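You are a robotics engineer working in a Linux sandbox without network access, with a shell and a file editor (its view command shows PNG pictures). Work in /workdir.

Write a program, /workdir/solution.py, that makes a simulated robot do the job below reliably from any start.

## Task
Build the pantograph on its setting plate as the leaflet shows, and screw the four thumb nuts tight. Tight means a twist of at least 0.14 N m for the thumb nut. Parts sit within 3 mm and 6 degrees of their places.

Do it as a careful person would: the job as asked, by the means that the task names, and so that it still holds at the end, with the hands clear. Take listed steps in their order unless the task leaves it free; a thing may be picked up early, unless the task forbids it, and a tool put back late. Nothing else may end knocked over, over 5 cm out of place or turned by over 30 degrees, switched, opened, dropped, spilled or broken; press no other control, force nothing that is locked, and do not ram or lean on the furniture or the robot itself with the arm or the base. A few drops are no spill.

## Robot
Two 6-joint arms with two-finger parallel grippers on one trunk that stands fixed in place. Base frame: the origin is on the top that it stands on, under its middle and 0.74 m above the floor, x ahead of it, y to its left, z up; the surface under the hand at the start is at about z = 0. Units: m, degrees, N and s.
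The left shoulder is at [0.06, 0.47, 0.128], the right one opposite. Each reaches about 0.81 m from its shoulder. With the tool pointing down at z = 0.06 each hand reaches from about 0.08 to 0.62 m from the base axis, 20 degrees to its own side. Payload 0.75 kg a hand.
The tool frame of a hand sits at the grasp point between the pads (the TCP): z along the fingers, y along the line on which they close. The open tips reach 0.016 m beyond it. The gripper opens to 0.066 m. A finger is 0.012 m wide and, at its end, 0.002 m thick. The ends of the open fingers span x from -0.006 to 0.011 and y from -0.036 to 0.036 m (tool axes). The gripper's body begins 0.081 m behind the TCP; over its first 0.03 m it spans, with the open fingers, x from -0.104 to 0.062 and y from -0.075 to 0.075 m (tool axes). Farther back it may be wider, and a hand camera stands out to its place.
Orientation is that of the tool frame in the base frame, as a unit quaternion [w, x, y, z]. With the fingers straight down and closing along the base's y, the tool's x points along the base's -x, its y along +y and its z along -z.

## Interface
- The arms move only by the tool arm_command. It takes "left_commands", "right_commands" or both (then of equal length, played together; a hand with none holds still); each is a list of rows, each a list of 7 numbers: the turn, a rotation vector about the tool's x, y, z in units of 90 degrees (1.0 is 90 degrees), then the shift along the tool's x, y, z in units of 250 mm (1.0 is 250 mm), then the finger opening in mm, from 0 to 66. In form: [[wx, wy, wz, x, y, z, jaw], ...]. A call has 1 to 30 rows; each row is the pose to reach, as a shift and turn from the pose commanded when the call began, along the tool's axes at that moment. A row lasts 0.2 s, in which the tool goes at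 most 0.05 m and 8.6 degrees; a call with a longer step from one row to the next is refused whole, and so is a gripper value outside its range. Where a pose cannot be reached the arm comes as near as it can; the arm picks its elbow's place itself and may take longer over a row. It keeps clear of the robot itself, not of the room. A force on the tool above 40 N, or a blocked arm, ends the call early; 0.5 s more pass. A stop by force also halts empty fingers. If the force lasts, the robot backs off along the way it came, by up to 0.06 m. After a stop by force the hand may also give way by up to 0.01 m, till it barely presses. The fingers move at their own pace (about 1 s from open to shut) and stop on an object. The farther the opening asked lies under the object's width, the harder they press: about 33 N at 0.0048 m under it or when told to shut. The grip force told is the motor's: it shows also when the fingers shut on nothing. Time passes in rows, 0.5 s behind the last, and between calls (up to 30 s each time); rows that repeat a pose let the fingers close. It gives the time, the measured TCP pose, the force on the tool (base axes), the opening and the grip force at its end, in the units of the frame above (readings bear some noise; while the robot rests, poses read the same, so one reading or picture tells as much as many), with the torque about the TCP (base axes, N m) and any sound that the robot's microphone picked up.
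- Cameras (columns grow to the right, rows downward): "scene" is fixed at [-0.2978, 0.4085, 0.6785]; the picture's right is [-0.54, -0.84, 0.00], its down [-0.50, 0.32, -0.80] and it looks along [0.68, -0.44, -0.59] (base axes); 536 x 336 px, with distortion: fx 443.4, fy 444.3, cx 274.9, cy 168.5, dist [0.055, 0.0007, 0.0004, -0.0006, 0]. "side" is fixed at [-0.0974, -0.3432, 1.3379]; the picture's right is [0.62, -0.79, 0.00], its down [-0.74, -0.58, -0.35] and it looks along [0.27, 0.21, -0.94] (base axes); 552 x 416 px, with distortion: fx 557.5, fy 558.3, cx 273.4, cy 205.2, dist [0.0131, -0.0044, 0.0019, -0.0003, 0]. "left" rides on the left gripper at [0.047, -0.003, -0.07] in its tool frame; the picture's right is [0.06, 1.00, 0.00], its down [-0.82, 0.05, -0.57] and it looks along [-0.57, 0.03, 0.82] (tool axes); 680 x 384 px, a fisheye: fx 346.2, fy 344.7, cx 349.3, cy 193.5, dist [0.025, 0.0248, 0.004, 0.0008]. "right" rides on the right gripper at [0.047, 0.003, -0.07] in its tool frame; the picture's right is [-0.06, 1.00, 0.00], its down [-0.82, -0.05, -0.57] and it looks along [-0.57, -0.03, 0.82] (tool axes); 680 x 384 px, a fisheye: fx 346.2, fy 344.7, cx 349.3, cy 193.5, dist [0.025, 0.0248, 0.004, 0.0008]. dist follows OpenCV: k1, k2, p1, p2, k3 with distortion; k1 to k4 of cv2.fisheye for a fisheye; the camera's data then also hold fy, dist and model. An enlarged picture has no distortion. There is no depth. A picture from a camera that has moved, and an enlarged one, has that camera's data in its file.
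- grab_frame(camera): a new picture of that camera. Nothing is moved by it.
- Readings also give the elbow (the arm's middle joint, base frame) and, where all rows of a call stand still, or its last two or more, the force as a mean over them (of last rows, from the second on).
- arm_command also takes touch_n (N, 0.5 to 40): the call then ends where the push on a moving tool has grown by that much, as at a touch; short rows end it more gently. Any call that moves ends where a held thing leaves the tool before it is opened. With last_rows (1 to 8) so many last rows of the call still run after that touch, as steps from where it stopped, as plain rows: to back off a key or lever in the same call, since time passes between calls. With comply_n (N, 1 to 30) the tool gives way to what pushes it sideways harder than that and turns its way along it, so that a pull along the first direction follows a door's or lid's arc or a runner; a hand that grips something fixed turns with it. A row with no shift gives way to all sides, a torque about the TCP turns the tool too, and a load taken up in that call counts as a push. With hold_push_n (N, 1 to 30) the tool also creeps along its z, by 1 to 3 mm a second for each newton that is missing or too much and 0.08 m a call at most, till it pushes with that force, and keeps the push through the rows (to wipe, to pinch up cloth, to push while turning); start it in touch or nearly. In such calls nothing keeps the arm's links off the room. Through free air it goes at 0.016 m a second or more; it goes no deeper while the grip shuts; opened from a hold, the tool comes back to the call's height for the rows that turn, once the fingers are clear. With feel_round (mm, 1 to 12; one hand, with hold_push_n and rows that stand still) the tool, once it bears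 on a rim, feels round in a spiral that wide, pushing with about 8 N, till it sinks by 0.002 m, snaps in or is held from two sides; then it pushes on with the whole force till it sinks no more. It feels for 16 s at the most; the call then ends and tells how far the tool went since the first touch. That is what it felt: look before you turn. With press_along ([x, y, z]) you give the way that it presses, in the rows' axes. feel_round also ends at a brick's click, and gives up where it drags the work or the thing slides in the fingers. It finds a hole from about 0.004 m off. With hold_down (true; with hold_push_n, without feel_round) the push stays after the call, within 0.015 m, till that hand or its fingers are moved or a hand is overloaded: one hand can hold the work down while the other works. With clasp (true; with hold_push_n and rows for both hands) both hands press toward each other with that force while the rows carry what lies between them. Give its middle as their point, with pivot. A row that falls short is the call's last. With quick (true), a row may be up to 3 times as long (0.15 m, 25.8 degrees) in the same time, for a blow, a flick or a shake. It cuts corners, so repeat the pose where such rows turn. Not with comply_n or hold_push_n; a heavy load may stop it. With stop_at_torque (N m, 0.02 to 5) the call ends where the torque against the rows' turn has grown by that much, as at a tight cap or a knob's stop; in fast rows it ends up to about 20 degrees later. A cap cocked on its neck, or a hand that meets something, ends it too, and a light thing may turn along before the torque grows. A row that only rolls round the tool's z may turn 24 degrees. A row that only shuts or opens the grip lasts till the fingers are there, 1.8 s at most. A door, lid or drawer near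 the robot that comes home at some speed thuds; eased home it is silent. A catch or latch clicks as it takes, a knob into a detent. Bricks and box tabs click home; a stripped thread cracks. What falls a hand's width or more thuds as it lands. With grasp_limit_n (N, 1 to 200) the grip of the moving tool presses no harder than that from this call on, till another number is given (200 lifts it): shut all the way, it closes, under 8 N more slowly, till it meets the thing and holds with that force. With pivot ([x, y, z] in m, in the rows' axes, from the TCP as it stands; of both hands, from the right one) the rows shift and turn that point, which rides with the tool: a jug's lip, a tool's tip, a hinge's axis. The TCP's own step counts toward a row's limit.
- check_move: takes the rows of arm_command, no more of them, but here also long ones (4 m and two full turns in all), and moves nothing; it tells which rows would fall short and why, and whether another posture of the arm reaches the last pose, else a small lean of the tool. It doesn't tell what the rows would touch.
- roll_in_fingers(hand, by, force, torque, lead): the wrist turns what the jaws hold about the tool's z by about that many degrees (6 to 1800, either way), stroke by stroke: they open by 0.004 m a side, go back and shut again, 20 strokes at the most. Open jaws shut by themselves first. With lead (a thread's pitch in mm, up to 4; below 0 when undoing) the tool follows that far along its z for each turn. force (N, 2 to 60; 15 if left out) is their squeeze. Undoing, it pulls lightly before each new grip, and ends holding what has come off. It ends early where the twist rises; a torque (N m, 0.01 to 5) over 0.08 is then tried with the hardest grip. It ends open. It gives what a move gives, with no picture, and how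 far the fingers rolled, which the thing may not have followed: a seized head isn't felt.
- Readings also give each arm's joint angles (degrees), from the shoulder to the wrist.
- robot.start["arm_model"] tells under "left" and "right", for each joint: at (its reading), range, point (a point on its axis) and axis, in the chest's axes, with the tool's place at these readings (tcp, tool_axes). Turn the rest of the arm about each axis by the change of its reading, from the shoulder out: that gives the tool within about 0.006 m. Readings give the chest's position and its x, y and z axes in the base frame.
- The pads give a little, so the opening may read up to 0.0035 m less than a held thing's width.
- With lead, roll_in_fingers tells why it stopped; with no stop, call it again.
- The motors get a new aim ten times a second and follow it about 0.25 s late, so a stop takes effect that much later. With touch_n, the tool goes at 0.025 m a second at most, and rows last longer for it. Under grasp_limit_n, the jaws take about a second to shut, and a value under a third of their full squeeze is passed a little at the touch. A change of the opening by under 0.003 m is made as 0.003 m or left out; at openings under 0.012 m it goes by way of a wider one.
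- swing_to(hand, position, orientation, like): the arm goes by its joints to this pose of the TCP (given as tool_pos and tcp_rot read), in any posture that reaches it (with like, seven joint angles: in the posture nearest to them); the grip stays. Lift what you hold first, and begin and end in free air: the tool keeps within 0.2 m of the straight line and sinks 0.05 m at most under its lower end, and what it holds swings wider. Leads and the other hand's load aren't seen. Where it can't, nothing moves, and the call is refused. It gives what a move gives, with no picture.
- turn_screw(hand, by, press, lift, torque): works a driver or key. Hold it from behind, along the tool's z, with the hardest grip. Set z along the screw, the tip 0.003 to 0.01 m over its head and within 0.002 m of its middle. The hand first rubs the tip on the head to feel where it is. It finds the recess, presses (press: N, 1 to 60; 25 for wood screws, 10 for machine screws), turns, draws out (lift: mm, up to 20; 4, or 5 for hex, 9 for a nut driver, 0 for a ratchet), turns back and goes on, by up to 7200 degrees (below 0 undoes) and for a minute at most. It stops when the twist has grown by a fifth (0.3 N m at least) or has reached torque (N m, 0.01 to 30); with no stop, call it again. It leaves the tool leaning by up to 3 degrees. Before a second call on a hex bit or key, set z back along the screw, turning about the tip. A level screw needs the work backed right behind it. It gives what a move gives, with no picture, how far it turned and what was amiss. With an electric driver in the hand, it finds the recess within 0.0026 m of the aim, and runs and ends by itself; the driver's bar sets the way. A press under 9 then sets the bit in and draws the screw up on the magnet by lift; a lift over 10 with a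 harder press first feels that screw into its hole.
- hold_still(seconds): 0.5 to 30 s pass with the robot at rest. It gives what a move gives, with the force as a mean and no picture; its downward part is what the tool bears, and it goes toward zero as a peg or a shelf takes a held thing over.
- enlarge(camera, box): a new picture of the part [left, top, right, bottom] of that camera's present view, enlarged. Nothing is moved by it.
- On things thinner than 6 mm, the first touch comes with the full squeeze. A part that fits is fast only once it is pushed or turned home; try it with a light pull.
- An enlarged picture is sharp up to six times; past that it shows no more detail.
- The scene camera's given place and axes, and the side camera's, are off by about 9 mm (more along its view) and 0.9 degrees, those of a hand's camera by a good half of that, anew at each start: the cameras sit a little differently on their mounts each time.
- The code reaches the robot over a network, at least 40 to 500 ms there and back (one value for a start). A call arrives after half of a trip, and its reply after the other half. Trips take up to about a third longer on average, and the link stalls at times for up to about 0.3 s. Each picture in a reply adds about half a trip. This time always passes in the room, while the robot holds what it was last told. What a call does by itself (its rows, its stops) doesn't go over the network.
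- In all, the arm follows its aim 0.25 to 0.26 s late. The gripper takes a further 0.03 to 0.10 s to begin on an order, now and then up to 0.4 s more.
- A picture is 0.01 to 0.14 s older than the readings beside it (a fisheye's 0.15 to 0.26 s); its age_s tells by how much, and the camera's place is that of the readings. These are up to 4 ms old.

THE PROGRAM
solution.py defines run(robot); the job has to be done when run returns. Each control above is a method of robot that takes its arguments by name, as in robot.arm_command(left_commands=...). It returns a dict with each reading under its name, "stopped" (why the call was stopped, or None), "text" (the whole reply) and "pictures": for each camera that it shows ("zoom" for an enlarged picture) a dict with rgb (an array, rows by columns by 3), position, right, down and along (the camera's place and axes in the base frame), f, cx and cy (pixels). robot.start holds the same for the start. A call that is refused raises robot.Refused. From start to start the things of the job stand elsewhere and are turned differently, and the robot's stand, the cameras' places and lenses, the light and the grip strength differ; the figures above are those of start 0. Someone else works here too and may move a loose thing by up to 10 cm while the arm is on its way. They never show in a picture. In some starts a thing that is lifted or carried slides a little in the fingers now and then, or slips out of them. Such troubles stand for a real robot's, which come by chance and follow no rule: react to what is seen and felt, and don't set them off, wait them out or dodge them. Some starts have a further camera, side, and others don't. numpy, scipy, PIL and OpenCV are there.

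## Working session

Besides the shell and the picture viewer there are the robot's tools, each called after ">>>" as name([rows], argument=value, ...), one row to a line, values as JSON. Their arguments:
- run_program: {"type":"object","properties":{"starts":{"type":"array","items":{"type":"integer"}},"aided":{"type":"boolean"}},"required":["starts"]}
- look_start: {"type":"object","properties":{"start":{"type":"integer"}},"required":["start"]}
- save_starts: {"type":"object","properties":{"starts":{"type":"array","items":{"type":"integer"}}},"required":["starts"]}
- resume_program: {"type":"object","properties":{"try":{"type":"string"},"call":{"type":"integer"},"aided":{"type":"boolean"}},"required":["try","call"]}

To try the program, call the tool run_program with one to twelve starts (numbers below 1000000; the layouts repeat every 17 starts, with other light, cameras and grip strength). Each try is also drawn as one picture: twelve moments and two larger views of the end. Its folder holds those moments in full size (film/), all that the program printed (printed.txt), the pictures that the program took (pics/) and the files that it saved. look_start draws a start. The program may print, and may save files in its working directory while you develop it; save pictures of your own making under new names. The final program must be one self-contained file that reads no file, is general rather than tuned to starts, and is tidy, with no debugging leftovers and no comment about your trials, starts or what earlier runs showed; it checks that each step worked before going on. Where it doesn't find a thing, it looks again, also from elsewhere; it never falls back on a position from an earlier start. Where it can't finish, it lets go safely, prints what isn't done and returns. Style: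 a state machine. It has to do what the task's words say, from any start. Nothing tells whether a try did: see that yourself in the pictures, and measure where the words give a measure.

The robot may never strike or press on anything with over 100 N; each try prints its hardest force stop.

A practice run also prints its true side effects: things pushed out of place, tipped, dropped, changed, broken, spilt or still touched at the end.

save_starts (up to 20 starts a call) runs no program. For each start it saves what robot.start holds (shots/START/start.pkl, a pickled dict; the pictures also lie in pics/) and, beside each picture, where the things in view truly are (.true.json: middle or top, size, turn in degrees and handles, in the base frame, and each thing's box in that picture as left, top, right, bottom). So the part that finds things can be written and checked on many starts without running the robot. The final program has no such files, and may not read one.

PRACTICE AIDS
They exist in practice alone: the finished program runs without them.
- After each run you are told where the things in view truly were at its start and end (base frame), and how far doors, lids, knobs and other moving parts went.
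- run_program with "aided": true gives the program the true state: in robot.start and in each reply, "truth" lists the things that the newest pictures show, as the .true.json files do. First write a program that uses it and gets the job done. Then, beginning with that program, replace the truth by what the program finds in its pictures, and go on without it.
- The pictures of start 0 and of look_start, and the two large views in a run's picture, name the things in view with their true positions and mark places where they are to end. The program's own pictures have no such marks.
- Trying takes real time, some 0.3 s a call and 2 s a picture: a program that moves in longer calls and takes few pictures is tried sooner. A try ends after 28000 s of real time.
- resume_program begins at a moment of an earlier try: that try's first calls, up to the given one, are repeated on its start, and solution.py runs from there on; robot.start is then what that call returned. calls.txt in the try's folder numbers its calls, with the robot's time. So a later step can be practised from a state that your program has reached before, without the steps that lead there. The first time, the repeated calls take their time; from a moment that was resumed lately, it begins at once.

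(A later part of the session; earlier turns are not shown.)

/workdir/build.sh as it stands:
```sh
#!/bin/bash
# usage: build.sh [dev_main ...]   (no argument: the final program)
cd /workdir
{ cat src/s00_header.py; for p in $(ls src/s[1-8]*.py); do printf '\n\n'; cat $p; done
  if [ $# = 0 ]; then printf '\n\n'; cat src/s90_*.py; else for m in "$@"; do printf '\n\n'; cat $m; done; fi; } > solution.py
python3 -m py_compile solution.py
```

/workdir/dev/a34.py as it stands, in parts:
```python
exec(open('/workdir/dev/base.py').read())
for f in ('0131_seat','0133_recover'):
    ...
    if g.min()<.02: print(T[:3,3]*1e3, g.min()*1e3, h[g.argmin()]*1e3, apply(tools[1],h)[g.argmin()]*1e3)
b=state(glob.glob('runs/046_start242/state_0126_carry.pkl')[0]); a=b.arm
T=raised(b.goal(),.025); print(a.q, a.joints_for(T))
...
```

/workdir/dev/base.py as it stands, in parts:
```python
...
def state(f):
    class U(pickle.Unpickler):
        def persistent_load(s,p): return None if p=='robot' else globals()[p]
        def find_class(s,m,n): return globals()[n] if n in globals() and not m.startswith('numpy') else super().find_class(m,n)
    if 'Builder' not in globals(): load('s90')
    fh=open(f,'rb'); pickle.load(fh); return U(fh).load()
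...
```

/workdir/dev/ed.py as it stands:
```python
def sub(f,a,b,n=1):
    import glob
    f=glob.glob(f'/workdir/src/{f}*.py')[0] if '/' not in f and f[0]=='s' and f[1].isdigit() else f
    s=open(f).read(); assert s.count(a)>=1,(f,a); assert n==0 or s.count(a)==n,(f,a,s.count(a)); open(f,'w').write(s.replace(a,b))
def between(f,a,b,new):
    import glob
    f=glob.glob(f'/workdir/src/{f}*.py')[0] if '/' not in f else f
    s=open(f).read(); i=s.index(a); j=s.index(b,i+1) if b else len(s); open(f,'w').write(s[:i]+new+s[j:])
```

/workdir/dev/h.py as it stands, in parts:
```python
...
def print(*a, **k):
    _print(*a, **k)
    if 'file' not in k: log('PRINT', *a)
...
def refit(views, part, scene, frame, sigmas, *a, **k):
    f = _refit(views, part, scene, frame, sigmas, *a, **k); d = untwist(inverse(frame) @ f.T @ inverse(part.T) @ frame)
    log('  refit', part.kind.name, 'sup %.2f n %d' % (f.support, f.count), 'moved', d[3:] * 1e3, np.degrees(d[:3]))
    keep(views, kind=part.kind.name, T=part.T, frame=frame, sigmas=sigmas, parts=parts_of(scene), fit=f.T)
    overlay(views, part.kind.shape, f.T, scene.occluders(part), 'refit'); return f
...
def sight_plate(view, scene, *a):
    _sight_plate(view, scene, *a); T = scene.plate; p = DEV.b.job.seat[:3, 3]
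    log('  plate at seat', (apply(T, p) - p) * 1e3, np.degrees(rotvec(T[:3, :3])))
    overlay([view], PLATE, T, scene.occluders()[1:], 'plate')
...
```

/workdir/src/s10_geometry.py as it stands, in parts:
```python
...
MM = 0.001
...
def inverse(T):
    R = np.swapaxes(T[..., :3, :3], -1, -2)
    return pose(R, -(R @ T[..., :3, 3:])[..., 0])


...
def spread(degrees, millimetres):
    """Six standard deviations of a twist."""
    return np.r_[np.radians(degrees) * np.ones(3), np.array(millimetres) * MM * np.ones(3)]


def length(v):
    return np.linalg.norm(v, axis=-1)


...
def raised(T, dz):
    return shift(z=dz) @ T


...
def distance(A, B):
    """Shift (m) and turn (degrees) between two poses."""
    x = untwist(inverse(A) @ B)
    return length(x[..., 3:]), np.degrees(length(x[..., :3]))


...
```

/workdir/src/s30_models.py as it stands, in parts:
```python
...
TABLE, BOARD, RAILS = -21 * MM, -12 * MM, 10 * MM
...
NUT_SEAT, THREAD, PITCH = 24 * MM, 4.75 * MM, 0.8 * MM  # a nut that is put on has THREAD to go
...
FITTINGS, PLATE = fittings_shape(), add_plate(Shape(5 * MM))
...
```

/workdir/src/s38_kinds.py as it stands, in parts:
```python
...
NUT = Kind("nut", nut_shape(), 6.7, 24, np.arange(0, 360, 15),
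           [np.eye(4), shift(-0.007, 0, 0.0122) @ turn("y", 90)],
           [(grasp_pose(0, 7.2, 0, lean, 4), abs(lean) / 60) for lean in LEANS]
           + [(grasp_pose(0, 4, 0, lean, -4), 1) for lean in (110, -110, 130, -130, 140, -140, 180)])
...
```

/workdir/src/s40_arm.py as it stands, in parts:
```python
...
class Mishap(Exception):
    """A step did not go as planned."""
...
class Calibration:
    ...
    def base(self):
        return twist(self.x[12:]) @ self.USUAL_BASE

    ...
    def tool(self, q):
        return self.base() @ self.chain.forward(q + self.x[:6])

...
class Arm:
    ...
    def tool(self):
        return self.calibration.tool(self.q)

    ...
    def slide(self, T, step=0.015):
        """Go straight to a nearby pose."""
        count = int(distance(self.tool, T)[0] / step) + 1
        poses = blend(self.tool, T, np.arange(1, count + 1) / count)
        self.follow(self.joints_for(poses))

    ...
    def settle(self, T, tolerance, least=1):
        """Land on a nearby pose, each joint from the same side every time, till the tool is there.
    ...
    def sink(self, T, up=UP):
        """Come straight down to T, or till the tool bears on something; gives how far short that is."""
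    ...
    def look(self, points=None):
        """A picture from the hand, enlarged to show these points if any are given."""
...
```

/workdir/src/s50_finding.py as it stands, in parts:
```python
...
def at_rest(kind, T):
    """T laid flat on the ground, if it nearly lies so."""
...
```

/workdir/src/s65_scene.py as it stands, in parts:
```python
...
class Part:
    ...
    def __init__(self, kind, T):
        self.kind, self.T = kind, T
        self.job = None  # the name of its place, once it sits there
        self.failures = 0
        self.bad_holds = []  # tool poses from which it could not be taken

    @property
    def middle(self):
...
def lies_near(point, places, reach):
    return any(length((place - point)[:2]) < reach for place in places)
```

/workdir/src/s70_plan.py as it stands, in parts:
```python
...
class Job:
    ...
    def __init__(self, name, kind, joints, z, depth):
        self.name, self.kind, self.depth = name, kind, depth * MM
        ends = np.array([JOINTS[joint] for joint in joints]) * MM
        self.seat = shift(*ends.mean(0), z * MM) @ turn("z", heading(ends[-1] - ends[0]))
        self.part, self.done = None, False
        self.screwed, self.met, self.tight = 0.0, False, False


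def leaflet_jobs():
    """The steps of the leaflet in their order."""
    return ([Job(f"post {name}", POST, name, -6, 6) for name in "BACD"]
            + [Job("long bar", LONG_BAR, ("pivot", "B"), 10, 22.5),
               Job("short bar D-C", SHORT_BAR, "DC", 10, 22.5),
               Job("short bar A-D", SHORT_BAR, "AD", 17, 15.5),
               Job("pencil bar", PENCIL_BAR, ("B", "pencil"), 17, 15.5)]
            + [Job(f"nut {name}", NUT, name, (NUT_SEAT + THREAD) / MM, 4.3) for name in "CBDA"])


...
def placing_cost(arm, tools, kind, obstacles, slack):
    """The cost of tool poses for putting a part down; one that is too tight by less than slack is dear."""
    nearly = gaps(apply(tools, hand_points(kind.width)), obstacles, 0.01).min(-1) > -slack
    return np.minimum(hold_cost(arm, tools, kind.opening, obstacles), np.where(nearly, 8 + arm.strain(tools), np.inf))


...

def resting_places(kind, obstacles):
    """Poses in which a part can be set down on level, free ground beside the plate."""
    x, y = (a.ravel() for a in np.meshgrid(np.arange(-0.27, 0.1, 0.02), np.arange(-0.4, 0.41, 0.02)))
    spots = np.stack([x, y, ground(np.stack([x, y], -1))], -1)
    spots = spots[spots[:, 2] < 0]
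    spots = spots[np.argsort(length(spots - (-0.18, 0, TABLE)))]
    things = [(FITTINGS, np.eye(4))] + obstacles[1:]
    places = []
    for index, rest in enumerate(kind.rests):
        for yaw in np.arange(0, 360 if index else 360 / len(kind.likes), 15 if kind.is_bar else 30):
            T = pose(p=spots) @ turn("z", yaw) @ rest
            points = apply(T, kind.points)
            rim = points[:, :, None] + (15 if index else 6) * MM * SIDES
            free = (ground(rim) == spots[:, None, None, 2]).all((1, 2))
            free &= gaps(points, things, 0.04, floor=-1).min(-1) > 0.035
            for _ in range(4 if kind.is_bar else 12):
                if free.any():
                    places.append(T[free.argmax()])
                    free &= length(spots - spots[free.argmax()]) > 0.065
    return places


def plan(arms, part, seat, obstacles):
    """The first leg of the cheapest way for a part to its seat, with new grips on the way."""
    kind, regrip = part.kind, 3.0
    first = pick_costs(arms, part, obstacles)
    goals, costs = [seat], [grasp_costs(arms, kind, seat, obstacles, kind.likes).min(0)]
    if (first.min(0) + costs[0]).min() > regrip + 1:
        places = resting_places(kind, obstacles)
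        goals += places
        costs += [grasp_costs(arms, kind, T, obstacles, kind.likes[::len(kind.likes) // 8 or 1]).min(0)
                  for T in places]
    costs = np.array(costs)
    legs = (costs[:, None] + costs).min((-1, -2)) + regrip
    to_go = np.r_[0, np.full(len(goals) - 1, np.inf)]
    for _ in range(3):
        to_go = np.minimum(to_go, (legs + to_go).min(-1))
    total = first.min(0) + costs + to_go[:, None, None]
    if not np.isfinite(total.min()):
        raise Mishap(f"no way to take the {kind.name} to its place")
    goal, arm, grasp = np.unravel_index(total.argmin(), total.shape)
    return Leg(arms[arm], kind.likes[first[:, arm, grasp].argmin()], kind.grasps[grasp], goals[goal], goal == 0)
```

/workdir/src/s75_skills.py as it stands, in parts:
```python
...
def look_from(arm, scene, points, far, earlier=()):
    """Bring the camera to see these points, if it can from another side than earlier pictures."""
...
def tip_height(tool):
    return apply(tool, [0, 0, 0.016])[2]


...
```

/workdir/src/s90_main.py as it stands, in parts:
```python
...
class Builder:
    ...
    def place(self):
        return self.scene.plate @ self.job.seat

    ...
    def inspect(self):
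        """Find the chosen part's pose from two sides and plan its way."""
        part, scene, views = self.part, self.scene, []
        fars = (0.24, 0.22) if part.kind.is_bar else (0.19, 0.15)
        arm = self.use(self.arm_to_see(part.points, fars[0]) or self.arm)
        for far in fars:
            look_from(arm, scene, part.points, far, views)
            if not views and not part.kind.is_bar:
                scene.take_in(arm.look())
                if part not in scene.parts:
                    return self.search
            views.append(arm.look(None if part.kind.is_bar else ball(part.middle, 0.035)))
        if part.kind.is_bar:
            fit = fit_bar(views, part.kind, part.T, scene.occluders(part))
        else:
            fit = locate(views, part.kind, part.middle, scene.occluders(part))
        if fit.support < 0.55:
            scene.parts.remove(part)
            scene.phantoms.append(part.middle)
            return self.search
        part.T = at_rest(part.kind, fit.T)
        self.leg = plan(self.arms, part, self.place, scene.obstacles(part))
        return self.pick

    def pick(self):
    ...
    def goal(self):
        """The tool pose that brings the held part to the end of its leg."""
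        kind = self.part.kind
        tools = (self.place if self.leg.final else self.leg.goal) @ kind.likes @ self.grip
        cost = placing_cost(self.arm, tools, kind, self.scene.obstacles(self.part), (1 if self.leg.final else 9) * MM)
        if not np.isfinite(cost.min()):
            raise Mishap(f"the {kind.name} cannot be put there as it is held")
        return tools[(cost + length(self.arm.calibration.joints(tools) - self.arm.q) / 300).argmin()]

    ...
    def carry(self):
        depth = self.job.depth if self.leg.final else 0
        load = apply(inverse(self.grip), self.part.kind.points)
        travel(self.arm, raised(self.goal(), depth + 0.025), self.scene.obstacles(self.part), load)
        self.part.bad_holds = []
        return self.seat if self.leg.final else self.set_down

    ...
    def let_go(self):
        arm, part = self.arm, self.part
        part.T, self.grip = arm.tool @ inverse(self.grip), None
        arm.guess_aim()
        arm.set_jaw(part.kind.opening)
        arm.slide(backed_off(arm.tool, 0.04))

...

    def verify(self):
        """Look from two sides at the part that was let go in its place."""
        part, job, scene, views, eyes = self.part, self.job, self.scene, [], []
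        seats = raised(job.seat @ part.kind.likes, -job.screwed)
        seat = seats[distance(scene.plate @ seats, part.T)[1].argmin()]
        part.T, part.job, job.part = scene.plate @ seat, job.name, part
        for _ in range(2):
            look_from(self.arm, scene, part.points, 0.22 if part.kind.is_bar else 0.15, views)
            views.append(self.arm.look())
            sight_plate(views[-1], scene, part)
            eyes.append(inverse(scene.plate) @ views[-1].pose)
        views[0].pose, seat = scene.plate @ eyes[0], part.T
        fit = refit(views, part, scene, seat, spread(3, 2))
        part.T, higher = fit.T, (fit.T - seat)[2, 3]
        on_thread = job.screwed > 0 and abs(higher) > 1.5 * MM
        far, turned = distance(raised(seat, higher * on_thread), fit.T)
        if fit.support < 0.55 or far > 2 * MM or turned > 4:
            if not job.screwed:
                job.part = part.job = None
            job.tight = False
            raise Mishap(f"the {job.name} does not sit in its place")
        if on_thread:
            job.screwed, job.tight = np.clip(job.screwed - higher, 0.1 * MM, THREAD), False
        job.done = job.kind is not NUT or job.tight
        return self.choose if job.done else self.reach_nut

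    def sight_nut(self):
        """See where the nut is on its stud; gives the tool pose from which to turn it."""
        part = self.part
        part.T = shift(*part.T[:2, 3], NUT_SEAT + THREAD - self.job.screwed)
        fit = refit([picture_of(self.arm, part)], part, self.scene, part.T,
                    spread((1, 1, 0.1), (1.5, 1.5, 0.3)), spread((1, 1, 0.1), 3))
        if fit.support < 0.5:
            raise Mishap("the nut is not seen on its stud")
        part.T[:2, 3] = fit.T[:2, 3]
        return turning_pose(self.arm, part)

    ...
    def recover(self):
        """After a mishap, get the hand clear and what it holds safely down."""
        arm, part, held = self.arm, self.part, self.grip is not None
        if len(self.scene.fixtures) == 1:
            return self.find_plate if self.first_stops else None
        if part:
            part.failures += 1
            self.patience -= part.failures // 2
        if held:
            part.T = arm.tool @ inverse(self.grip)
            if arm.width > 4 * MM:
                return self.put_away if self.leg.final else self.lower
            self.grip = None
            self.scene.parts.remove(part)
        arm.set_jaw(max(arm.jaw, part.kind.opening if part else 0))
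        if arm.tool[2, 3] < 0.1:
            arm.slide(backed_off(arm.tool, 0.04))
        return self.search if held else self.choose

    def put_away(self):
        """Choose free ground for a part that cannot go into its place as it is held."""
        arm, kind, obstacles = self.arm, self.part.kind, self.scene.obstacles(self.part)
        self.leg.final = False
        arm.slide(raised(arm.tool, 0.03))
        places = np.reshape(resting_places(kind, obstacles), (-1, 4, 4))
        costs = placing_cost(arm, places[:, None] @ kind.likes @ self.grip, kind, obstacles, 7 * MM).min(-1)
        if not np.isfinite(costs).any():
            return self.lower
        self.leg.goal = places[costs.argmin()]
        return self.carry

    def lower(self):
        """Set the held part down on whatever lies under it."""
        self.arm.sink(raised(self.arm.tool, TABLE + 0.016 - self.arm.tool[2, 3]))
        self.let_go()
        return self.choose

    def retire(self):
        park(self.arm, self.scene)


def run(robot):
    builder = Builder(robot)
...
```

```bash
cd /workdir && cat > tmp/e.py <<'EOF'
exec(open('/workdir/dev/ed.py').read())
sub('s65','''could not be taken
''','''could not be taken
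        self.bad_places = []  # places to which it could not be brought
''')
sub('s70','''def resting_places(kind, obstacles):''','''def resting_places(part, obstacles):''')
sub('s70','''    spots = spots[spots[:, 2] < 0]
''','''    spots = spots[[spot[2] < 0 and not lies_near(spot, part.bad_places, 0.05) for spot in spots]]
''')
sub('s70','''    things = [(FITTINGS, np.eye(4))] + obstacles[1:]
    places = []
''','''    things = [(FITTINGS, np.eye(4))] + obstacles[1:]
    kind, places = part.kind, []
''')
sub('s70','places = resting_places(kind, obstacles)','places = resting_places(part, obstacles)')
sub('s70','''        self.screwed, self.met, self.tight = 0.0, False, False
''','''        self.screwed, self.met, self.tight = 0.0, False, False

    def nearest_seat(self, T):
        """Of the poses in which the part looks alike in its place, the one nearest to T."""
        seats = raised(self.seat @ self.kind.likes, -self.screwed)
        return seats[distance(seats, T)[1].argmin()]

    def takes(self, T):
        """Whether a part at T is in its place. A nut may lean on its stud; turning rights it."""
        far, turned = distance(self.nearest_seat(T), T)
        return far < 3.5 * MM and turned < 14 if self.kind is NUT else far < 2 * MM and turned < 4
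''')
sub('s90','''        part.T = at_rest(part.kind, fit.T)
''','''        part.T = at_rest(part.kind, fit.T)
        if self.job.takes(inverse(scene.plate) @ part.T):
            return self.accept
''')
between('s90','    def verify(self):','    def sight_nut','''    def verify(self):
        """Look from two sides at the part that was let go in its place."""
        part, job, scene, views, eyes = self.part, self.job, self.scene, [], []
        part.T, part.job = scene.plate @ job.nearest_seat(inverse(scene.plate) @ part.T), job.name
        job.part = part
        for _ in range(2):
            look_from(self.arm, scene, part.points, 0.22 if part.kind.is_bar else 0.15, views)
            views.append(self.arm.look())
            sight_plate(views[-1], scene, part)
            eyes.append(inverse(scene.plate) @ views[-1].pose)
        views[0].pose, seat = scene.plate @ eyes[0], part.T
        fit = refit(views, part, scene, seat, spread(3, 2))
        part.T, higher = fit.T, (fit.T - seat)[2, 3]
        seen = fit.support > (0.45 if job.kind is NUT else 0.55)  # glare can hide much of a nut's rim
        if seen and job.screwed and abs(higher) > 1.5 * MM:
            job.screwed, job.tight = np.clip(job.screwed - higher, 0.1 * MM, THREAD), False
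        if seen and job.takes(inverse(scene.plate) @ part.T):
            return self.accept
        if not job.screwed:
            job.part = part.job = None
        raise Mishap(f"the {job.name} does not sit in its place")

    def accept(self):
        job = self.job
        job.part, self.part.job = self.part, job.name
        job.done = job.kind is not NUT or job.tight
        return self.choose if job.done else self.reach_nut

''')
sub('s90','(1 if self.leg.final else 9) * MM','(2.5 if self.leg.final else 9) * MM')
sub('s90','return self.put_away if self.leg.final else self.lower','return self.put_away if len(part.bad_places) < 8 else self.lower')
between('s90','    def put_away','    def retire','''    def put_away(self):
        """Choose free ground for a part that cannot be brought to its goal as it is held."""
        arm, part, obstacles = self.arm, self.part, self.scene.obstacles(self.part)
        part.bad_places.append(self.leg.goal[:3, 3])
        arm.slide(raised(arm.tool, np.clip(0.12 - arm.tool[2, 3], 0, 0.03)))
        places = np.reshape(resting_places(part, obstacles), (-1, 4, 4))
        tools = places[:, None] @ part.kind.likes @ self.grip
        costs = placing_cost(arm, tools, part.kind, obstacles, 7 * MM).min(-1)
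        costs += 2 * length(places[:, :3, 3] - part.middle) - places[:, 2, 2]
        if not np.isfinite(costs).any():
            return self.lower
        self.leg.goal, self.leg.final = places[costs.argmin()], False
        return self.carry

    def lower(self):
        """Set the held part down on whatever lies under it."""
        arm = self.arm
        arm.settle(arm.tool, 3 * MM)
        arm.sink(raised(arm.tool, TABLE - tip_height(arm.tool)))
        self.let_go()
        return self.choose

''')
EOF
python3 tmp/e.py && ./build.sh src/s90_main.py dev/h.py && sed -i "s/'recover':'',/'recover':'','accept':'',/" sm && cat > dev/a35.py <<'EOF'
exec(open('/workdir/dev/base.py').read())
b=state(glob.glob('runs/046_start242/state_0126_carry.pkl')[0]); a=b.arm
b.part.bad_places=[]; a.slide=lambda T:None; a.follow=lambda p:print('  way ok')
for i in range(9):
    r=b.put_away(); print(r.__name__, b.leg.goal[:3,3], b.leg.goal[2,2])
    try: b.carry()
    except Mishap as e: print(e)
b.part.bad_places=[np.array([x,y,0]) for x in np.arange(-.3,.2,.04) for y in np.arange(-.5,.45,.04)][:-12]
print(b.put_away().__name__)
EOF
python3 dev/a35.py
```

```text
carry [-0.13 -0.2  -0.01] 1.0
  way ok
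carry [-0.23 -0.18 -0.02] 1.0
  way ok
carry [-0.19 -0.22 -0.02] 1.0
  way ok
carry [-0.07 -0.2  -0.01] 1.0
  way ok
carry [-0.11 -0.26 -0.01] 1.0
  way ok
carry [-0.27 -0.22 -0.02] 1.0
  way ok
carry [-0.05 -0.26 -0.01] 1.0
  way ok
carry [-0.01 -0.2  -0.01] 1.0
  way ok
carry [-0.23 -0.26 -0.02] 1.0
  way ok
lower
```

>>> run_program(starts=[245,265,253,271,88,268])

```text
start 245: the program ran to its end; ended at 1610 s after 919 calls; force stops 0; side effects: none; picture: runs/047_start245/film.png
truly, at the start (base frame, m): long bar middle [0.33, 0.373, 0.035], turned 1.0 degrees; short bar middle [0.332, 0.278, 0.035], turned 1.0 degrees; pencil bar middle [0.319, 0.325, 0.043], turned 1.0 degrees; short bar middle [0.329, 0.421, 0.035], turned 1.0 degrees; joint post middle [0.196, -0.191, 0.028], turned -174.0 degrees; joint post middle [0.327, -0.332, 0.028], turned 170.0 degrees; joint post middle [0.478, -0.335, 0.028], turned 16.0 degrees; joint post middle [0.349, -0.188, 0.028], turned -154.0 degrees; thumb nut middle [0.25, -0.333, 0.015], turned 105.0 degrees; thumb nut middle [0.138, -0.23, 0.006], turned -76.0 degrees; thumb nut middle [0.369, -0.34, 0.015], turned -126.0 degrees; thumb nut middle [0.408, -0.158, 0.015], turned -178.0 degrees; setting plate middle [0.336, 0.043, 0.026], turned -89.0 degrees; pantograph board middle [0.336, 0.043, 0.016], turned -89.0 degrees; pantograph leaflet middle [0.611, 0.07, 0.133], turned -87.0 degrees
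truly, at the end (base frame, m): long bar middle [0.334, 0.118, 0.035], turned -41.0 degrees; short bar middle [0.295, 0.004, 0.034], turned -41.0 degrees; pencil bar middle [0.337, -0.033, 0.05], turned -137.0 degrees; short bar middle [0.293, 0.08, 0.041], turned -136.0 degrees; joint post middle [0.335, 0.118, 0.034], turned 179.0 degrees; joint post middle [0.337, -0.032, 0.034], turned 179.0 degrees; joint post middle [0.253, 0.042, 0.034], turned 89.0 degrees; joint post middle [0.419, 0.045, 0.034], turned -91.0 degrees; thumb nut middle [0.419, 0.045, 0.051], turned 90.0 degrees; thumb nut middle [0.337, -0.032, 0.051], turned -84.0 degrees; thumb nut middle [0.253, 0.042, 0.051], turned -77.0 degrees; thumb nut middle [0.335, 0.118, 0.051], turned -156.0 degrees
The pantograph is built and its nuts are tight.

start 265: the program ran to its end; ended at 1997 s after 1133 calls; force stops 0; side effects: none; picture: runs/047_start265/film.png
truly, at the start (base frame, m): long bar middle [0.373, 0.336, 0.035], turned -5.0 degrees; short bar middle [0.365, 0.241, 0.035], turned -5.0 degrees; pencil bar middle [0.434, 0.275, 0.041], turned -5.0 degrees; short bar middle [0.378, 0.384, 0.035], turned -5.0 degrees; joint post middle [0.249, -0.425, 0.011], turned 10.0 degrees; joint post middle [0.252, -0.188, 0.028], turned -133.0 degrees; joint post middle [0.428, -0.402, 0.028], turned 95.0 degrees; joint post middle [0.453, -0.356, 0.028], turned -25.0 degrees; thumb nut middle [0.133, -0.3, 0.006], turned 21.0 degrees; thumb nut middle [0.217, -0.289, 0.015], turned 75.0 degrees; thumb nut middle [0.171, -0.142, 0.01], turned -63.0 degrees; thumb nut middle [0.183, -0.2, 0.015], turned 153.0 degrees; setting plate middle [0.343, 0.007, 0.026],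 turned -95.0 degrees; pantograph board middle [0.343, 0.007, 0.016], turned -95.0 degrees; pantograph leaflet middle [0.61, -0.005, 0.133], turned -94.0 degrees
truly, at the end (base frame, m): long bar middle [0.351, 0.082, 0.035], turned -47.0 degrees; short bar middle [0.298, -0.027, 0.034], turned -47.0 degrees; pencil bar middle [0.336, -0.068, 0.05], turned -143.0 degrees; short bar middle [0.306, 0.049, 0.041], turned -143.0 degrees; joint post middle [0.261, 0.015, 0.034], turned -97.0 degrees; joint post middle [0.426, -0.001, 0.034], turned -97.0 degrees; joint post middle [0.336, -0.067, 0.034], turned 174.0 degrees; joint post middle [0.351, 0.082, 0.034], turned 83.0 degrees; thumb nut middle [0.351, 0.082, 0.051], turned -129.0 degrees; thumb nut middle [0.426, -0.001, 0.051], turned 19.0 degrees; thumb nut middle [0.261, 0.015, 0.051], turned -143.0 degrees; thumb nut middle [0.336, -0.067, 0.051], turned 151.0 degrees
pick: the nut is no longer where it was
verify: the nut D does not sit in its place
The pantograph is built and its nuts are tight.

start 253: the program ran to its end; ended at 1530 s after 999 calls; force stops 0; side effects: none; picture: runs/047_start253/film.png
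truly, at the start (base frame, m): long bar middle [0.247, 0.251, 0.035], turned 7.0 degrees; short bar middle [0.258, 0.157, 0.035], turned 7.0 degrees; pencil bar middle [0.24, 0.202, 0.043], turned 7.0 degrees; short bar middle [0.241, 0.299, 0.035], turned 7.0 degrees; joint post middle [0.503, -0.386, 0.011], turned 13.0 degrees; joint post middle [0.329, -0.446, 0.028], turned -160.0 degrees; joint post middle [0.325, -0.338, 0.028], turned -157.0 degrees; joint post middle [0.456, -0.461, 0.028], turned -37.0 degrees; thumb nut middle [0.2, -0.376, 0.015], turned 94.0 degrees; thumb nut middle [0.157, -0.352, 0.008], turned -167.0 degrees; thumb nut middle [0.441, -0.328, 0.015], turned 106.0 degrees; thumb nut middle [0.307, -0.4, 0.015], turned 111.0 degrees; pantograph leaflet middle [0.552, -0.016, 0.133], turned -83.0 degrees; setting plate middle [0.285, -0.076, 0.026], turned -83.0 degrees; pantograph board middle [0.285, -0.076, 0.016], turned -83.0 degrees
truly, at the end (base frame, m): long bar middle [0.277, -0.001, 0.035], turned -35.0 degrees; short bar middle [0.249, -0.119, 0.034], turned -36.0 degrees; pencil bar middle [0.294, -0.152, 0.05], turned -131.0 degrees; short bar middle [0.239, -0.044, 0.041], turned -131.0 degrees; joint post middle [0.203, -0.086, 0.034], turned -175.0 degrees; joint post middle [0.277, -0.002, 0.034], turned -85.0 degrees; joint post middle [0.368, -0.066, 0.034], turned -175.0 degrees; joint post middle [0.294, -0.151, 0.034], turned 5.0 degrees; thumb nut middle [0.368, -0.066, 0.051], turned 118.0 degrees; thumb nut middle [0.277, -0.002, 0.051], turned 118.0 degrees; thumb nut middle [0.203, -0.086, 0.051], turned 152.0 degrees; thumb nut middle [0.294, -0.151, 0.051], turned 163.0 degrees
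The pantograph is built and its nuts are tight.

start 271: the program ran to its end; ended at 1793 s after 966 calls; force stops 0; side effects: none; picture: runs/047_start271/film.png
truly, at the start (base frame, m): long bar middle [0.304, 0.334, 0.035], turned 6.0 degrees; short bar middle [0.314, 0.239, 0.035], turned 6.0 degrees; pencil bar middle [0.297, 0.285, 0.043], turned 6.0 degrees; short bar middle [0.298, 0.382, 0.035], turned 6.0 degrees; joint post middle [0.238, -0.23, 0.028], turned -58.0 degrees; joint post middle [0.475, -0.229, 0.028], turned -130.0 degrees; joint post middle [0.53, -0.376, 0.028], turned 163.0 degrees; joint post middle [0.493, -0.28, 0.028], turned -85.0 degrees; thumb nut middle [0.242, -0.314, 0.015], turned -7.0 degrees; thumb nut middle [0.061, -0.332, 0.006], turned 12.0 degrees; thumb nut middle [0.396, -0.29, 0.015], turned 89.0 degrees; thumb nut middle [0.44, -0.367, 0.015], turned 145.0 degrees; setting plate middle [0.341, 0.006, 0.026], turned -84.0 degrees; pantograph board middle [0.341, 0.006, 0.016], turned -84.0 degrees; pantograph leaflet middle [0.608, 0.029, 0.133], turned -82.0 degrees
truly, at the end (base frame, m): long bar middle [0.332, 0.081, 0.035], turned -35.0 degrees; short bar middle [0.303, -0.036, 0.034], turned -36.0 degrees; pencil bar middle [0.349, -0.069, 0.05], turned -131.0 degrees; short bar middle [0.295, 0.039, 0.041], turned -131.0 degrees; joint post middle [0.332, 0.081, 0.034], turned 4.0 degrees; joint post middle [0.349, -0.068, 0.034], turned -84.0 degrees; joint post middle [0.258, -0.003, 0.034], turned -176.0 degrees; joint post middle [0.423, 0.016, 0.034], turned -85.0 degrees; thumb nut middle [0.258, -0.003, 0.051], turned 35.0 degrees; thumb nut middle [0.332,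 0.081, 0.051], turned -137.0 degrees; thumb nut middle [0.349, -0.068, 0.051], turned 124.0 degrees; thumb nut middle [0.423, 0.016, 0.051], turned -171.0 degrees
The pantograph is built and its nuts are tight.

start 88: the program ran to its end; ended at 1612 s after 1123 calls; force stops 0; side effects: none; picture: runs/047_start88/film.png
truly, at the start (base frame, m): long bar middle [0.324, 0.316, 0.035], turned 3.0 degrees; short bar middle [0.328, 0.221, 0.035], turned 3.0 degrees; pencil bar middle [0.314, 0.268, 0.043], turned 3.0 degrees; short bar middle [0.322, 0.364, 0.035], turned 3.0 degrees; joint post middle [0.435, -0.392, 0.028], turned 90.0 degrees; joint post middle [0.199, -0.061, 0.028], turned 101.0 degrees; joint post middle [0.368, -0.337, 0.028], turned 115.0 degrees; joint post middle [0.419, -0.27, 0.028], turned 174.0 degrees; thumb nut middle [0.295, -0.384, 0.015], turned -36.0 degrees; thumb nut middle [0.158, -0.3, 0.006], turned 147.0 degrees; thumb nut middle [0.509, -0.264, 0.008], turned -67.0 degrees; thumb nut middle [0.354, -0.45, 0.006], turned 159.0 degrees; setting plate middle [0.338, -0.013, 0.026], turned -87.0 degrees; pantograph board middle [0.338, -0.013, 0.016], turned -87.0 degrees; pantograph leaflet middle [0.604, 0.007, 0.133], turned -87.0 degrees
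truly, at the end (base frame, m): long bar middle [0.335, 0.061, 0.034], turned -39.0 degrees; short bar middle [0.293, -0.062, 0.038], turned -29.0 degrees; pencil bar middle [0.343, -0.089, 0.05], turned -135.0 degrees; short bar middle [0.285, 0.003, 0.042], turned -137.0 degrees; joint post middle [0.243, -0.034, 0.041], turned -163.0 degrees; joint post middle [0.422, -0.01, 0.034], turned 93.0 degrees; joint post middle [0.335, 0.061, 0.034], turned -177.0 degrees; joint post middle [0.342, -0.088, 0.034], turned -177.0 degrees; thumb nut middle [0.342, -0.089, 0.051], turned -1.0 degrees; thumb nut middle [0.422, -0.01, 0.051], turned 90.0 degrees; thumb nut middle [0.509, -0.264, 0.008], turned -67.0 degrees; thumb nut middle [0.285, -0.02, 0.032], turned 117.0 degrees
pick: the nut is no longer where it was
seat: the plate is not where it was
carry: no free way for the right arm
seat: the nut D does not go into its place
seat: the nut D does not go into its place
turn_back: the nut is not seen on its stud
verify: the nut D does not sit in its place
verify: the nut D does not sit in its place
verify: the nut D does not sit in its place
verify: the nut D does not sit in its place
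verify: the nut D does not sit in its place
verify: the nut D does not sit in its place
verify: the nut D does not sit in its place
verify: the nut D does not sit in its place
verify: the nut D does not sit in its place
Not done: nut D, nut A

start 268: the program ran to its end; ended at 1641 s after 1088 calls; force stops 0; side effects: none; picture: runs/047_start268/film.png
truly, at the start (base frame, m): long bar middle [0.365, 0.305, 0.035], turned -3.0 degrees; short bar middle [0.361, 0.21, 0.035], turned -3.0 degrees; pencil bar middle [0.313, 0.26, 0.043], turned -7.0 degrees; short bar middle [0.368, 0.353, 0.035], turned -3.0 degrees; joint post middle [0.176, -0.193, 0.024], turned 39.0 degrees; joint post middle [0.514, -0.367, 0.011], turned -67.0 degrees; joint post middle [0.384, -0.237, 0.028], turned -73.0 degrees; joint post middle [0.458, -0.419, 0.028], turned 70.0 degrees; thumb nut middle [0.257, -0.274, 0.015], turned -169.0 degrees; thumb nut middle [0.186, -0.283, 0.015], turned 115.0 degrees; thumb nut middle [0.314, -0.258, 0.015], turned -57.0 degrees; thumb nut middle [0.366, -0.447, 0.011], turned -7.0 degrees; setting plate middle [0.348, -0.024, 0.026], turned -93.0 degrees; pantograph board middle [0.348, -0.024, 0.016], turned -93.0 degrees; pantograph leaflet middle [0.622, -0.075, 0.133], turned -91.0 degrees
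truly, at the end (base frame, m): long bar middle [0.352, 0.051, 0.035], turned -45.0 degrees; short bar middle [0.305, -0.06, 0.034], turned -45.0 degrees; pencil bar middle [0.344, -0.099, 0.05], turned -141.0 degrees; short bar middle [0.308, 0.016, 0.041], turned 39.0 degrees; joint post middle [0.344, -0.098, 0.034], turned -5.0 degrees; joint post middle [0.265, -0.019, 0.034], turned -95.0 degrees; joint post middle [0.431, -0.028, 0.034], turned -5.0 degrees; joint post middle [0.352, 0.051, 0.034], turned 175.0 degrees; thumb nut middle [0.265, -0.019, 0.051], turned -125.0 degrees; thumb nut middle [0.344, -0.098, 0.051], turned 121.0 degrees; thumb nut middle [0.431, -0.028, 0.051], turned -46.0 degrees; thumb nut middle [0.352, 0.051, 0.051], turned 113.0 degrees
The pantograph is built and its nuts are tight.
```

```bash
cd /workdir; ./sm 047_start88 330; ./sm 047_start265 330 | tail -4
```

```text
== 047_start88
#0 : find_plate survey#48
#65 post B: I.85 r10 P Ss V.77
#100 post A: I.79 r10 P Ss V.70
#136 post C: I.83 r0 P Ss V.69
#169 post D: I.75 r0 P Ss V.73
#206 long bar: I.94 l0 P Ss V.91
#248 short bar D-C: I.93 l5 P Ss V.93
#286 short bar A-D: I.90 l0 P Ss V.73
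#325 pencil bar: I.92 l1 P down I.77 r4 P Ss V.66
#391 nut C: I.90 r0 P Ss V.77 R........(56:0.30) V.73
#522 nut B: I.74 r40 P.00 <#531 pick: the nut is no longer where it was> I.93 r10 P Ss V.83 R.........(26:0.32) V.89
#691 nut D: I.80 r40 P down I.84 r38 P Ss <#758 seat: the plate is not where it was> put_away <#759 carry: no free way for the right arm> put_away down find_plate_again I.90 l0 P Sssssss <#857 seat: the nut D does not go into its place> put_away down I.97 r0 P Sssssss <#945 seat: the nut D does not go into its place> put_away do
#441 nut C: I.91 r0 P Ss V.87 R........(86:0.29) V.80
#579 nut B: I.97 r10 P.00 <#589 pick: the nut is no longer where it was> I search#593 I.97 r10 P Ss V.82 R.....(315:0.03)....(63:0.29) V.80
#779 nut D: I.98 r10 P Ss V.33 <#818 verify: the nut D does not sit in its place> I search#821 I.83 r37 P Ss V.83 R........(75:0.30) V.65
#955 nut A: I.68 l20 P.64 down I.83 l50 P Ss V.68 R... R.....(75:0.28) V.80 retire <#1133 The pantograph is built and its nuts are tight.> END 1997s
```

```bash
cd /workdir && awk -F'[#\\]]' '$2>=691 && $2<=812' runs/047_start88/log.txt | cut -c1-180; ls runs/047_start88 | grep -E "^o07"; echo; awk -F'[#\\]]' '$2>=779 && $2<=830' runs/047_start265/log.txt | cut -c1-180;  ls runs/047_start265 | grep -E "^o0(78|79|80|81)"
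```

```text
[ 1074 #691]   plate at seat [-0.88 -0.74 -0.24] [-0.03 -0.14 -0.52]
[ 1074 #691]   refit nut sup 0.89 n 176 moved [-0.03  0.09  0.82] [-2.69  0.47 -0.01]
[ 1074 #691] accept nut B right w 65.3
[ 1074 #691] choose nut B right w 65.3
[ 1074 #691] inspect nut D right w 65.3
[ 1091 #699]   locate nut sup 0.80 n 280 at [ -92.41 -442.1   -16.07] tilt 179.5 gap 0.3
[ 1091 #699]   plan nut D right part [ -92.35 -442.11   -9.37] [-129.95 -123.98    0.55] lean 40 to [-116.06 -216.5     0.2 ] [ 23.51  87.75 -23.51]
[ 1091 #699] pick nut D right w 65.3
[ 1100 #702]   refit nut sup 0.83 n 137 moved [-0.32 -0.26  0.02] [-0.07 -0.01  0.07]
[ 1104 #706]   settle 1.8,-1.5,0.9 0.9,-1.0,1.0 j2 131 rot [-0.03 -0.03  0.23] F [1.1, -0.7, 2.3]
[ 1107 #709]   sink -0.2,-1.6,7.5 -0.7,-1.0,4.1 -0.3,-1.3,0.5 j2 131 rot [-0.15  0.28  0.33] F [0.6, -1.0, 3.8]
[ 1109 #711] carry nut D right w 21.4
[ 1116 #713] set_down nut D right w 21.4
[ 1116 #714]   refit nut sup 0.74 n 114 moved [1.55 0.13 1.61] [-0.05  0.26 -0.02]
[ 1119 #716]   settle -0.1,1.9,1.7 j2 117 rot [ 0.64  0.3  -0.39] F [-0.1, 0.5, 2.7]
[ 1125 #723]   sink -1.0,-0.0,5.7 -1.2,0.3,2.0 -1.1,0.4,1.0 -1.2,0.6,0.8 -1.2,0.6,0.7 -1.2,0.6,0.6 -1.1,0.6,0.6 j2 118 rot [ 0.42 -0.05 -0.15] F [-1.0, 0.5, 10.3]
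[ 1125 #723]   letgo [ -31.95 -215.16   -3.82]
[ 1128 #725] choose nut D right w 36.2
[ 1128 #725] inspect nut D right w 36.2
[ 1137 #731]   locate nut sup 0.84 n 265 at [-111.17 -219.93    0.05] tilt 87.2 gap -0.2
[ 1137 #731]   plan nut D right part [-117.01 -216.66   -0.27] [108.72 -54.22 127.41] lean 38 FINAL
[ 1137 #731] pick nut D right w 65.3
[ 1143 #734]   refit nut sup 0.74 n 76 moved [ 0.28  0.34 -0.13] [0.35 0.6  0.33]
[ 1147 #738]   settle 1.9,0.4,1.7 0.5,-0.2,0.4 j2 105 rot [ 0.11 -0.2  -0.02] F [1.8, 1.1, 2.6]
[ 1150 #741]   sink 0.9,0.4,7.9 0.9,0.1,4.3 0.9,-0.3,0.6 j2 106 rot [-0.1  -0.26  0.13] F [1.1, 0.7, 3.9]
[ 1153 #743] carry nut D right w 21.8
[ 1158 #745] seat nut D right w 21.8
[ 1158 #746]   refit nut sup 0.81 n 79 moved [-0.48  0.17  1.49] [-0.04  1.29  0.04]
[ 1158 #747]   plate at seat [ 0.43 -0.42  0.16] [ 0.06  0.05 -0.15]
[ 1163 #751]   settle -0.9,0.5,1.0 -0.0,0.1,0.7 j2 83 rot [-0.04  0.19 -0.5 ] F [-0.8, 0.9, 1.6]
[ 1166 #754]   sink -0.9,-0.7,4.2 -0.0,0.2,4.3 0.3,0.9,4.2 j2 84 rot [ 0.56 -0.21 -0.18] F [-2.1, -0.6, 9.8]
[ 1166 #755]   refit nut sup 0.73 n 79 moved [ 0.    0.14 -0.06] [-0.04  0.4   0.01]
[ 1168 #757]   refit nut sup 0.83 n 79 moved [0.01 0.04 0.21] [-0.17 -1.26  0.2 ]
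[ 1168 #758] PRINT seat: the plate is not where it was
[ 1168 #758] recover nut D right w 21.8
[ 1168 #758] put_away nut D right w 21.8
[ 1170 #759] carry nut D right w 21.8
[ 1170 #759] PRINT carry: no free way for the right arm
[ 1170 #759] recover nut D right w 21.8
[ 1170 #759] put_away nut D right w 21.8
[ 1173 #760] carry nut D right w 21.8
[ 1178 #762] set_down nut D right w 21.8
[ 1178 #763]   refit nut sup 0.67 n 78 moved [-0.16 -0.06  0.35] [ 0.09 -1.58 -0.09]
[ 1181 #765]   settle -0.5,0.1,0.4 j2 57 rot [ 0.09  0.1  -0.1 ] F [-0.7, 1.4, 2.3]
[ 1185 #769]   sink -0.8,-1.0,3.2 -0.6,-0.8,2.5 -0.5,-0.4,2.4 -0.3,0.4,2.5 j2 57 rot [ 0.2  -0.06 -0.21] F [-1.3, -1.4, 6.7]
[ 1185 #769]   letgo [-46.39 200.51 -15.42]
[ 1187 #771] choose nut D right w 35.5
[ 1187 #771] find_plate_again nut D right w 35.5
[ 1203 #777]   plate at seat [ 0.7  -0.45  0.05] [ 0.07  0.18 -0.15]
[ 1203 #777] choose nut D left w 65.9
[ 1203 #777] inspect nut D left w 65.9
[ 1214 #783]   locate nut sup 0.90 n 186 at [-131.09  198.57   -4.31] tilt 1.2 gap 0.9
[ 1214 #783]   plan nut D left part [-131.09  198.57  -12.  ] [ 0.    0.   86.01] lean 0 FINAL
[ 1214 #783] pick nut D left w 65.9
[ 1218 #785]   refit nut sup 0.90 n 93 moved [ 0.01 -0.36  0.06] [-0.01  0.03 -0.  ]
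[ 1223 #789]   settle 0.5,-1.5,2.4 0.1,-0.7,0.7 j2 111 rot [0.08 0.07 0.07] F [0.1, -2.0, 4.4]
[ 1226 #793]   sink -0.4,-0.2,7.8 0.0,-0.2,4.5 -0.0,-0.3,1.2 -0.5,0.4,-0.7 j2 112 rot [-0.08  0.04  0.06] F [1.3, -0.6, 4.5]
[ 1229 #795] carry nut D left w 23.0
[ 1233 #796] seat nut D left w 23.0
[ 1233 #797]   refit nut sup 0.95 n 67 moved [ 0.09  0.37 -0.15] [-0.02  0.11 -0.02]
[ 1233 #798]   plate at seat [ 0.39 -0.01  1.36] [ 0.08  0.17 -0.2 ]
[ 1236 #800]   settle -0.0,-0.1,2.5 j2 51 rot [ 0.05 -0.06 -0.01] F [0.5, -0.1, 2.8]
[ 1237 #802]   sink 0.2,-0.8,8.7 0.8,-1.9,8.6 j2 51 rot [-0.51 -0.19 -0.01] F [2.5, -6.2, 13.9]
[ 1237 #803]   refit nut sup 0.96 n 67 moved [ 0.17  0.05 -0.31] [ 0.14 -0.12 -0.  ]
[ 1239 #805]   refit nut sup 0.98 n 67 moved [ 0.05  0.   -0.09] [ 0.12  0.09 -0.  ]
[ 1239 #806]   plate at seat [0.58 0.45 1.13] [ 0.15  0.15 -0.26]
[ 1242 #808]   settle 0.0,-0.4,1.5 j2 52 rot [-0.25 -0.13 -0.03] F [0.5, -1.6, 3.2]
[ 1244 #810]   sink 0.3,-0.7,8.9 0.9,-1.4,9.1 j2 52 rot [-0.57 -0.16 -0.03] F [1.1, -3.3, 12.3]
[ 1244 #811]   refit nut sup 0.96 n 67 moved [-0.07  0.    0.07] [ 0.14 -0.25 -0.  ]
o0702_pick_refit.jpg
o0714_set_down_refit.jpg
o0731_inspect_locate.jpg
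o0734_pick_refit.jpg
o0746_seat_refit.jpg
o0747_seat_plate.jpg
o0755_seat_refit.jpg
o0757_seat_refit.jpg
o0763_set_down_refit.jpg
o0777_find_plate_again_plate.jpg
o0783_inspect_locate.jpg
o0785_pick_refit.jpg
o0797_seat_refit.jpg
o0798_seat_plate.jpg

[ 1358 #779]   plate at seat [-0.47  0.01 -0.07] [-0.16 -0.16  0.05]
[ 1358 #779]   refit nut sup 0.80 n 186 moved [-0.21 -0.69  0.42] [-0.3   1.59 -0.  ]
[ 1358 #779] accept nut B left w 65.6
[ 1358 #779] choose nut B left w 65.6
[ 1358 #779] inspect nut D left w 65.6
[ 1377 #787]   locate nut sup 0.98 n 176 at [-180.71 -325.06  -13.03] tilt 1.2 gap 1.1
[ 1377 #787]   plan nut D right part [-180.71 -325.06  -21.  ] [-0.    0.   -3.08] lean 10 FINAL
[ 1377 #787] pick nut D right w 65.2
[ 1386 #790]   refit nut sup 0.75 n 93 moved [-0.19 -0.31  0.02] [-0.    0.02 -0.  ]
[ 1391 #794]   settle 0.4,1.8,1.6 0.5,0.7,0.7 j2 132 rot [ 0.19 -0.18  0.01] F [0.0, 1.5, 4.5]
[ 1396 #798]   sink 0.6,0.8,8.3 0.4,0.5,4.4 0.3,0.4,1.1 0.2,0.3,-0.9 j2 133 rot [ 0.07 -0.22 -0.13] F [0.5, 1.1, 3.9]
[ 1399 #800] carry nut D right w 23.2
[ 1405 #802] seat nut D right w 23.2
[ 1405 #803]   refit nut sup 0.80 n 71 moved [-1.04  0.37  1.65] [-0.02 -4.3   0.  ]
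[ 1405 #804]   plate at seat [ 0.18  1.52 -0.61] [-0.1   0.02 -0.28]
[ 1408 #806]   settle 0.3,-0.1,1.8 j2 37 rot [ 0.07 -0.19 -0.02] F [0.2, 0.9, 1.8]
[ 1413 #810]   sink 0.3,0.1,6.3 0.4,0.5,3.2 0.5,0.9,2.8 0.6,1.1,2.6 j2 39 rot [ 0.53 -0.35 -0.41] F [4.6, 7.2, 12.5]
[ 1413 #811]   refit nut sup 0.83 n 71 moved [-0.06  0.08  0.06] [-0.   -0.03 -0.  ]
[ 1413 #811]   letgo [0.76 1.42 2.54]
[ 1417 #813] verify nut D right w 36.2
[ 1419 #815]   plate at seat [ 0.79  0.27 -0.23] [ 0.1   0.05 -0.15]
[ 1426 #818]   plate at seat [ 0.96 -0.48  0.33] [0.18 0.17 0.03]
[ 1426 #818]   refit nut sup 0.33 n 186 moved [-1.93 -3.21 -2.76] [ 1.08 -3.18 -0.03]
[ 1426 #818] PRINT verify: the nut D does not sit in its place
[ 1426 #818] recover nut D right w 65.2
[ 1428 #819] choose nut D right w 65.2
[ 1428 #819] inspect nut D right w 65.2
[ 1430 #821] search nut D right w 65.2
[ 1430 #821]      pencil bar [  1.31 -75.85  20.26] tilt 1 pencil bar
[ 1430 #821]      long bar [ 1.39 74.81 13.63] tilt 0 long bar
[ 1430 #821]      short bar [-41.21 -38.3   13.51] tilt 1 short bar D-C
[ 1430 #821]      short bar [-41.67  36.89  20.56] tilt 1 short bar A-D
[ 1430 #821]      nut [  0.73 -75.68  31.01] tilt 1 nut C
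[ 1430 #821]      nut [-159.04 -162.3   -14.14] tilt 49 
[ 1430 #821]      post [84.7   0.06  3.86] tilt 0 post B
[ 1430 #821]      post [-82.88  -0.28   4.29] tilt 0 post D
[ 1430 #821]      post [ 0.36 74.47  4.18] tilt 0 post A
[ 1430 #821]      post [  1.26 -75.29   3.89] tilt 0 post C
[ 1430 #821]      nut [84.8  -1.05 30.95] tilt 2 nut B
[ 1430 #821]      nut [-203.87  -11.12  -12.55] tilt 90 
[ 1430 #821] choose nut D right w 65.2
[ 1430 #821] inspect nut D right w 65.2
[ 1438 #826]   locate nut sup 0.83 n 204 at [-159.79 -165.49  -11.81] tilt 42.4 gap -1.6
[ 1438 #826]   plan nut D right part [-155.39 -164.5   -16.76] [  0.18 -42.68  23.75] lean 37 FINAL
[ 1438 #826] pick nut D right w 65.2
[ 1445 #829]   refit nut sup 0.89 n 93 moved [0.48 0.02 0.06] [-0.01  0.05  0.54]
o0787_inspect_locate.jpg
o0790_pick_refit.jpg
o0803_seat_refit.jpg
o0804_seat_plate.jpg
o0811_seat_refit.jpg
o0815_verify_plate.jpg
o0818_verify_plate.jpg
o0818_verify_refit.jpg
```

```bash
cd /workdir && cat mont | head -20; R=runs/047_start88; ls $R/pics | grep -E "^75[0-9]"; python3 - <<'EOF'
import cv2,numpy as np,glob
R='/workdir/runs/047_start88/'
fs=[R+'o0747_seat_plate.jpg',R+'o0755_seat_refit.jpg',R+'o0757_seat_refit.jpg']+glob.glob(R+'pics/75[89]_right.png')[:1]+[R+'o0777_find_plate_again_plate.jpg']
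ims=[cv2.imread(f) for f in fs]; ims=[cv2.resize(i,None,fx=400/i.shape[0],fy=400/i.shape[0]) for i in ims]
rows=[np.hstack(ims[:3]),np.hstack(ims[3:])]; w=max(r.shape[1] for r in rows)
cv2.imwrite('/workdir/tmp/a.png',np.vstack([np.pad(r,((0,0),(0,w-r.shape[1]),(0,0))) for r in rows]))
EOF
```

```text
#!/usr/bin/env python3
# montage of image files, rows filled to ~1500 px
import sys,cv2,numpy as np,os
H=int(os.environ.get('H',400)); W=int(os.environ.get('W',1600)); rows=[[]]
for f in filter(os.path.exists,sys.argv[1:]):
    im=cv2.imread(f); im=cv2.resize(im,None,fx=H/im.shape[0],fy=H/im.shape[0],interpolation=cv2.INTER_AREA)[:H,:W]
    t=os.path.basename(f)[:-4]; cv2.putText(im,t,(4,14),0,.5,(0,0,0),3); cv2.putText(im,t,(4,14),0,.5,(255,255,255),1)
    if sum(i.shape[1] for i in rows[-1])+im.shape[1]>W: rows.append([])
    rows[-1].append(im)
rows=[np.hstack(r) for r in rows]; w=max(r.shape[1] for r in rows)
cv2.imwrite('/workdir/tmp/a.png',np.vstack([np.pad(r,((0,0),(0,w-r.shape[1]),(0,0))) for r in rows]))
751_right.json
751_right.png
752_zoom.json
752_zoom.png
755_zoom.json
755_zoom.png
758_zoom.json
758_zoom.png
```

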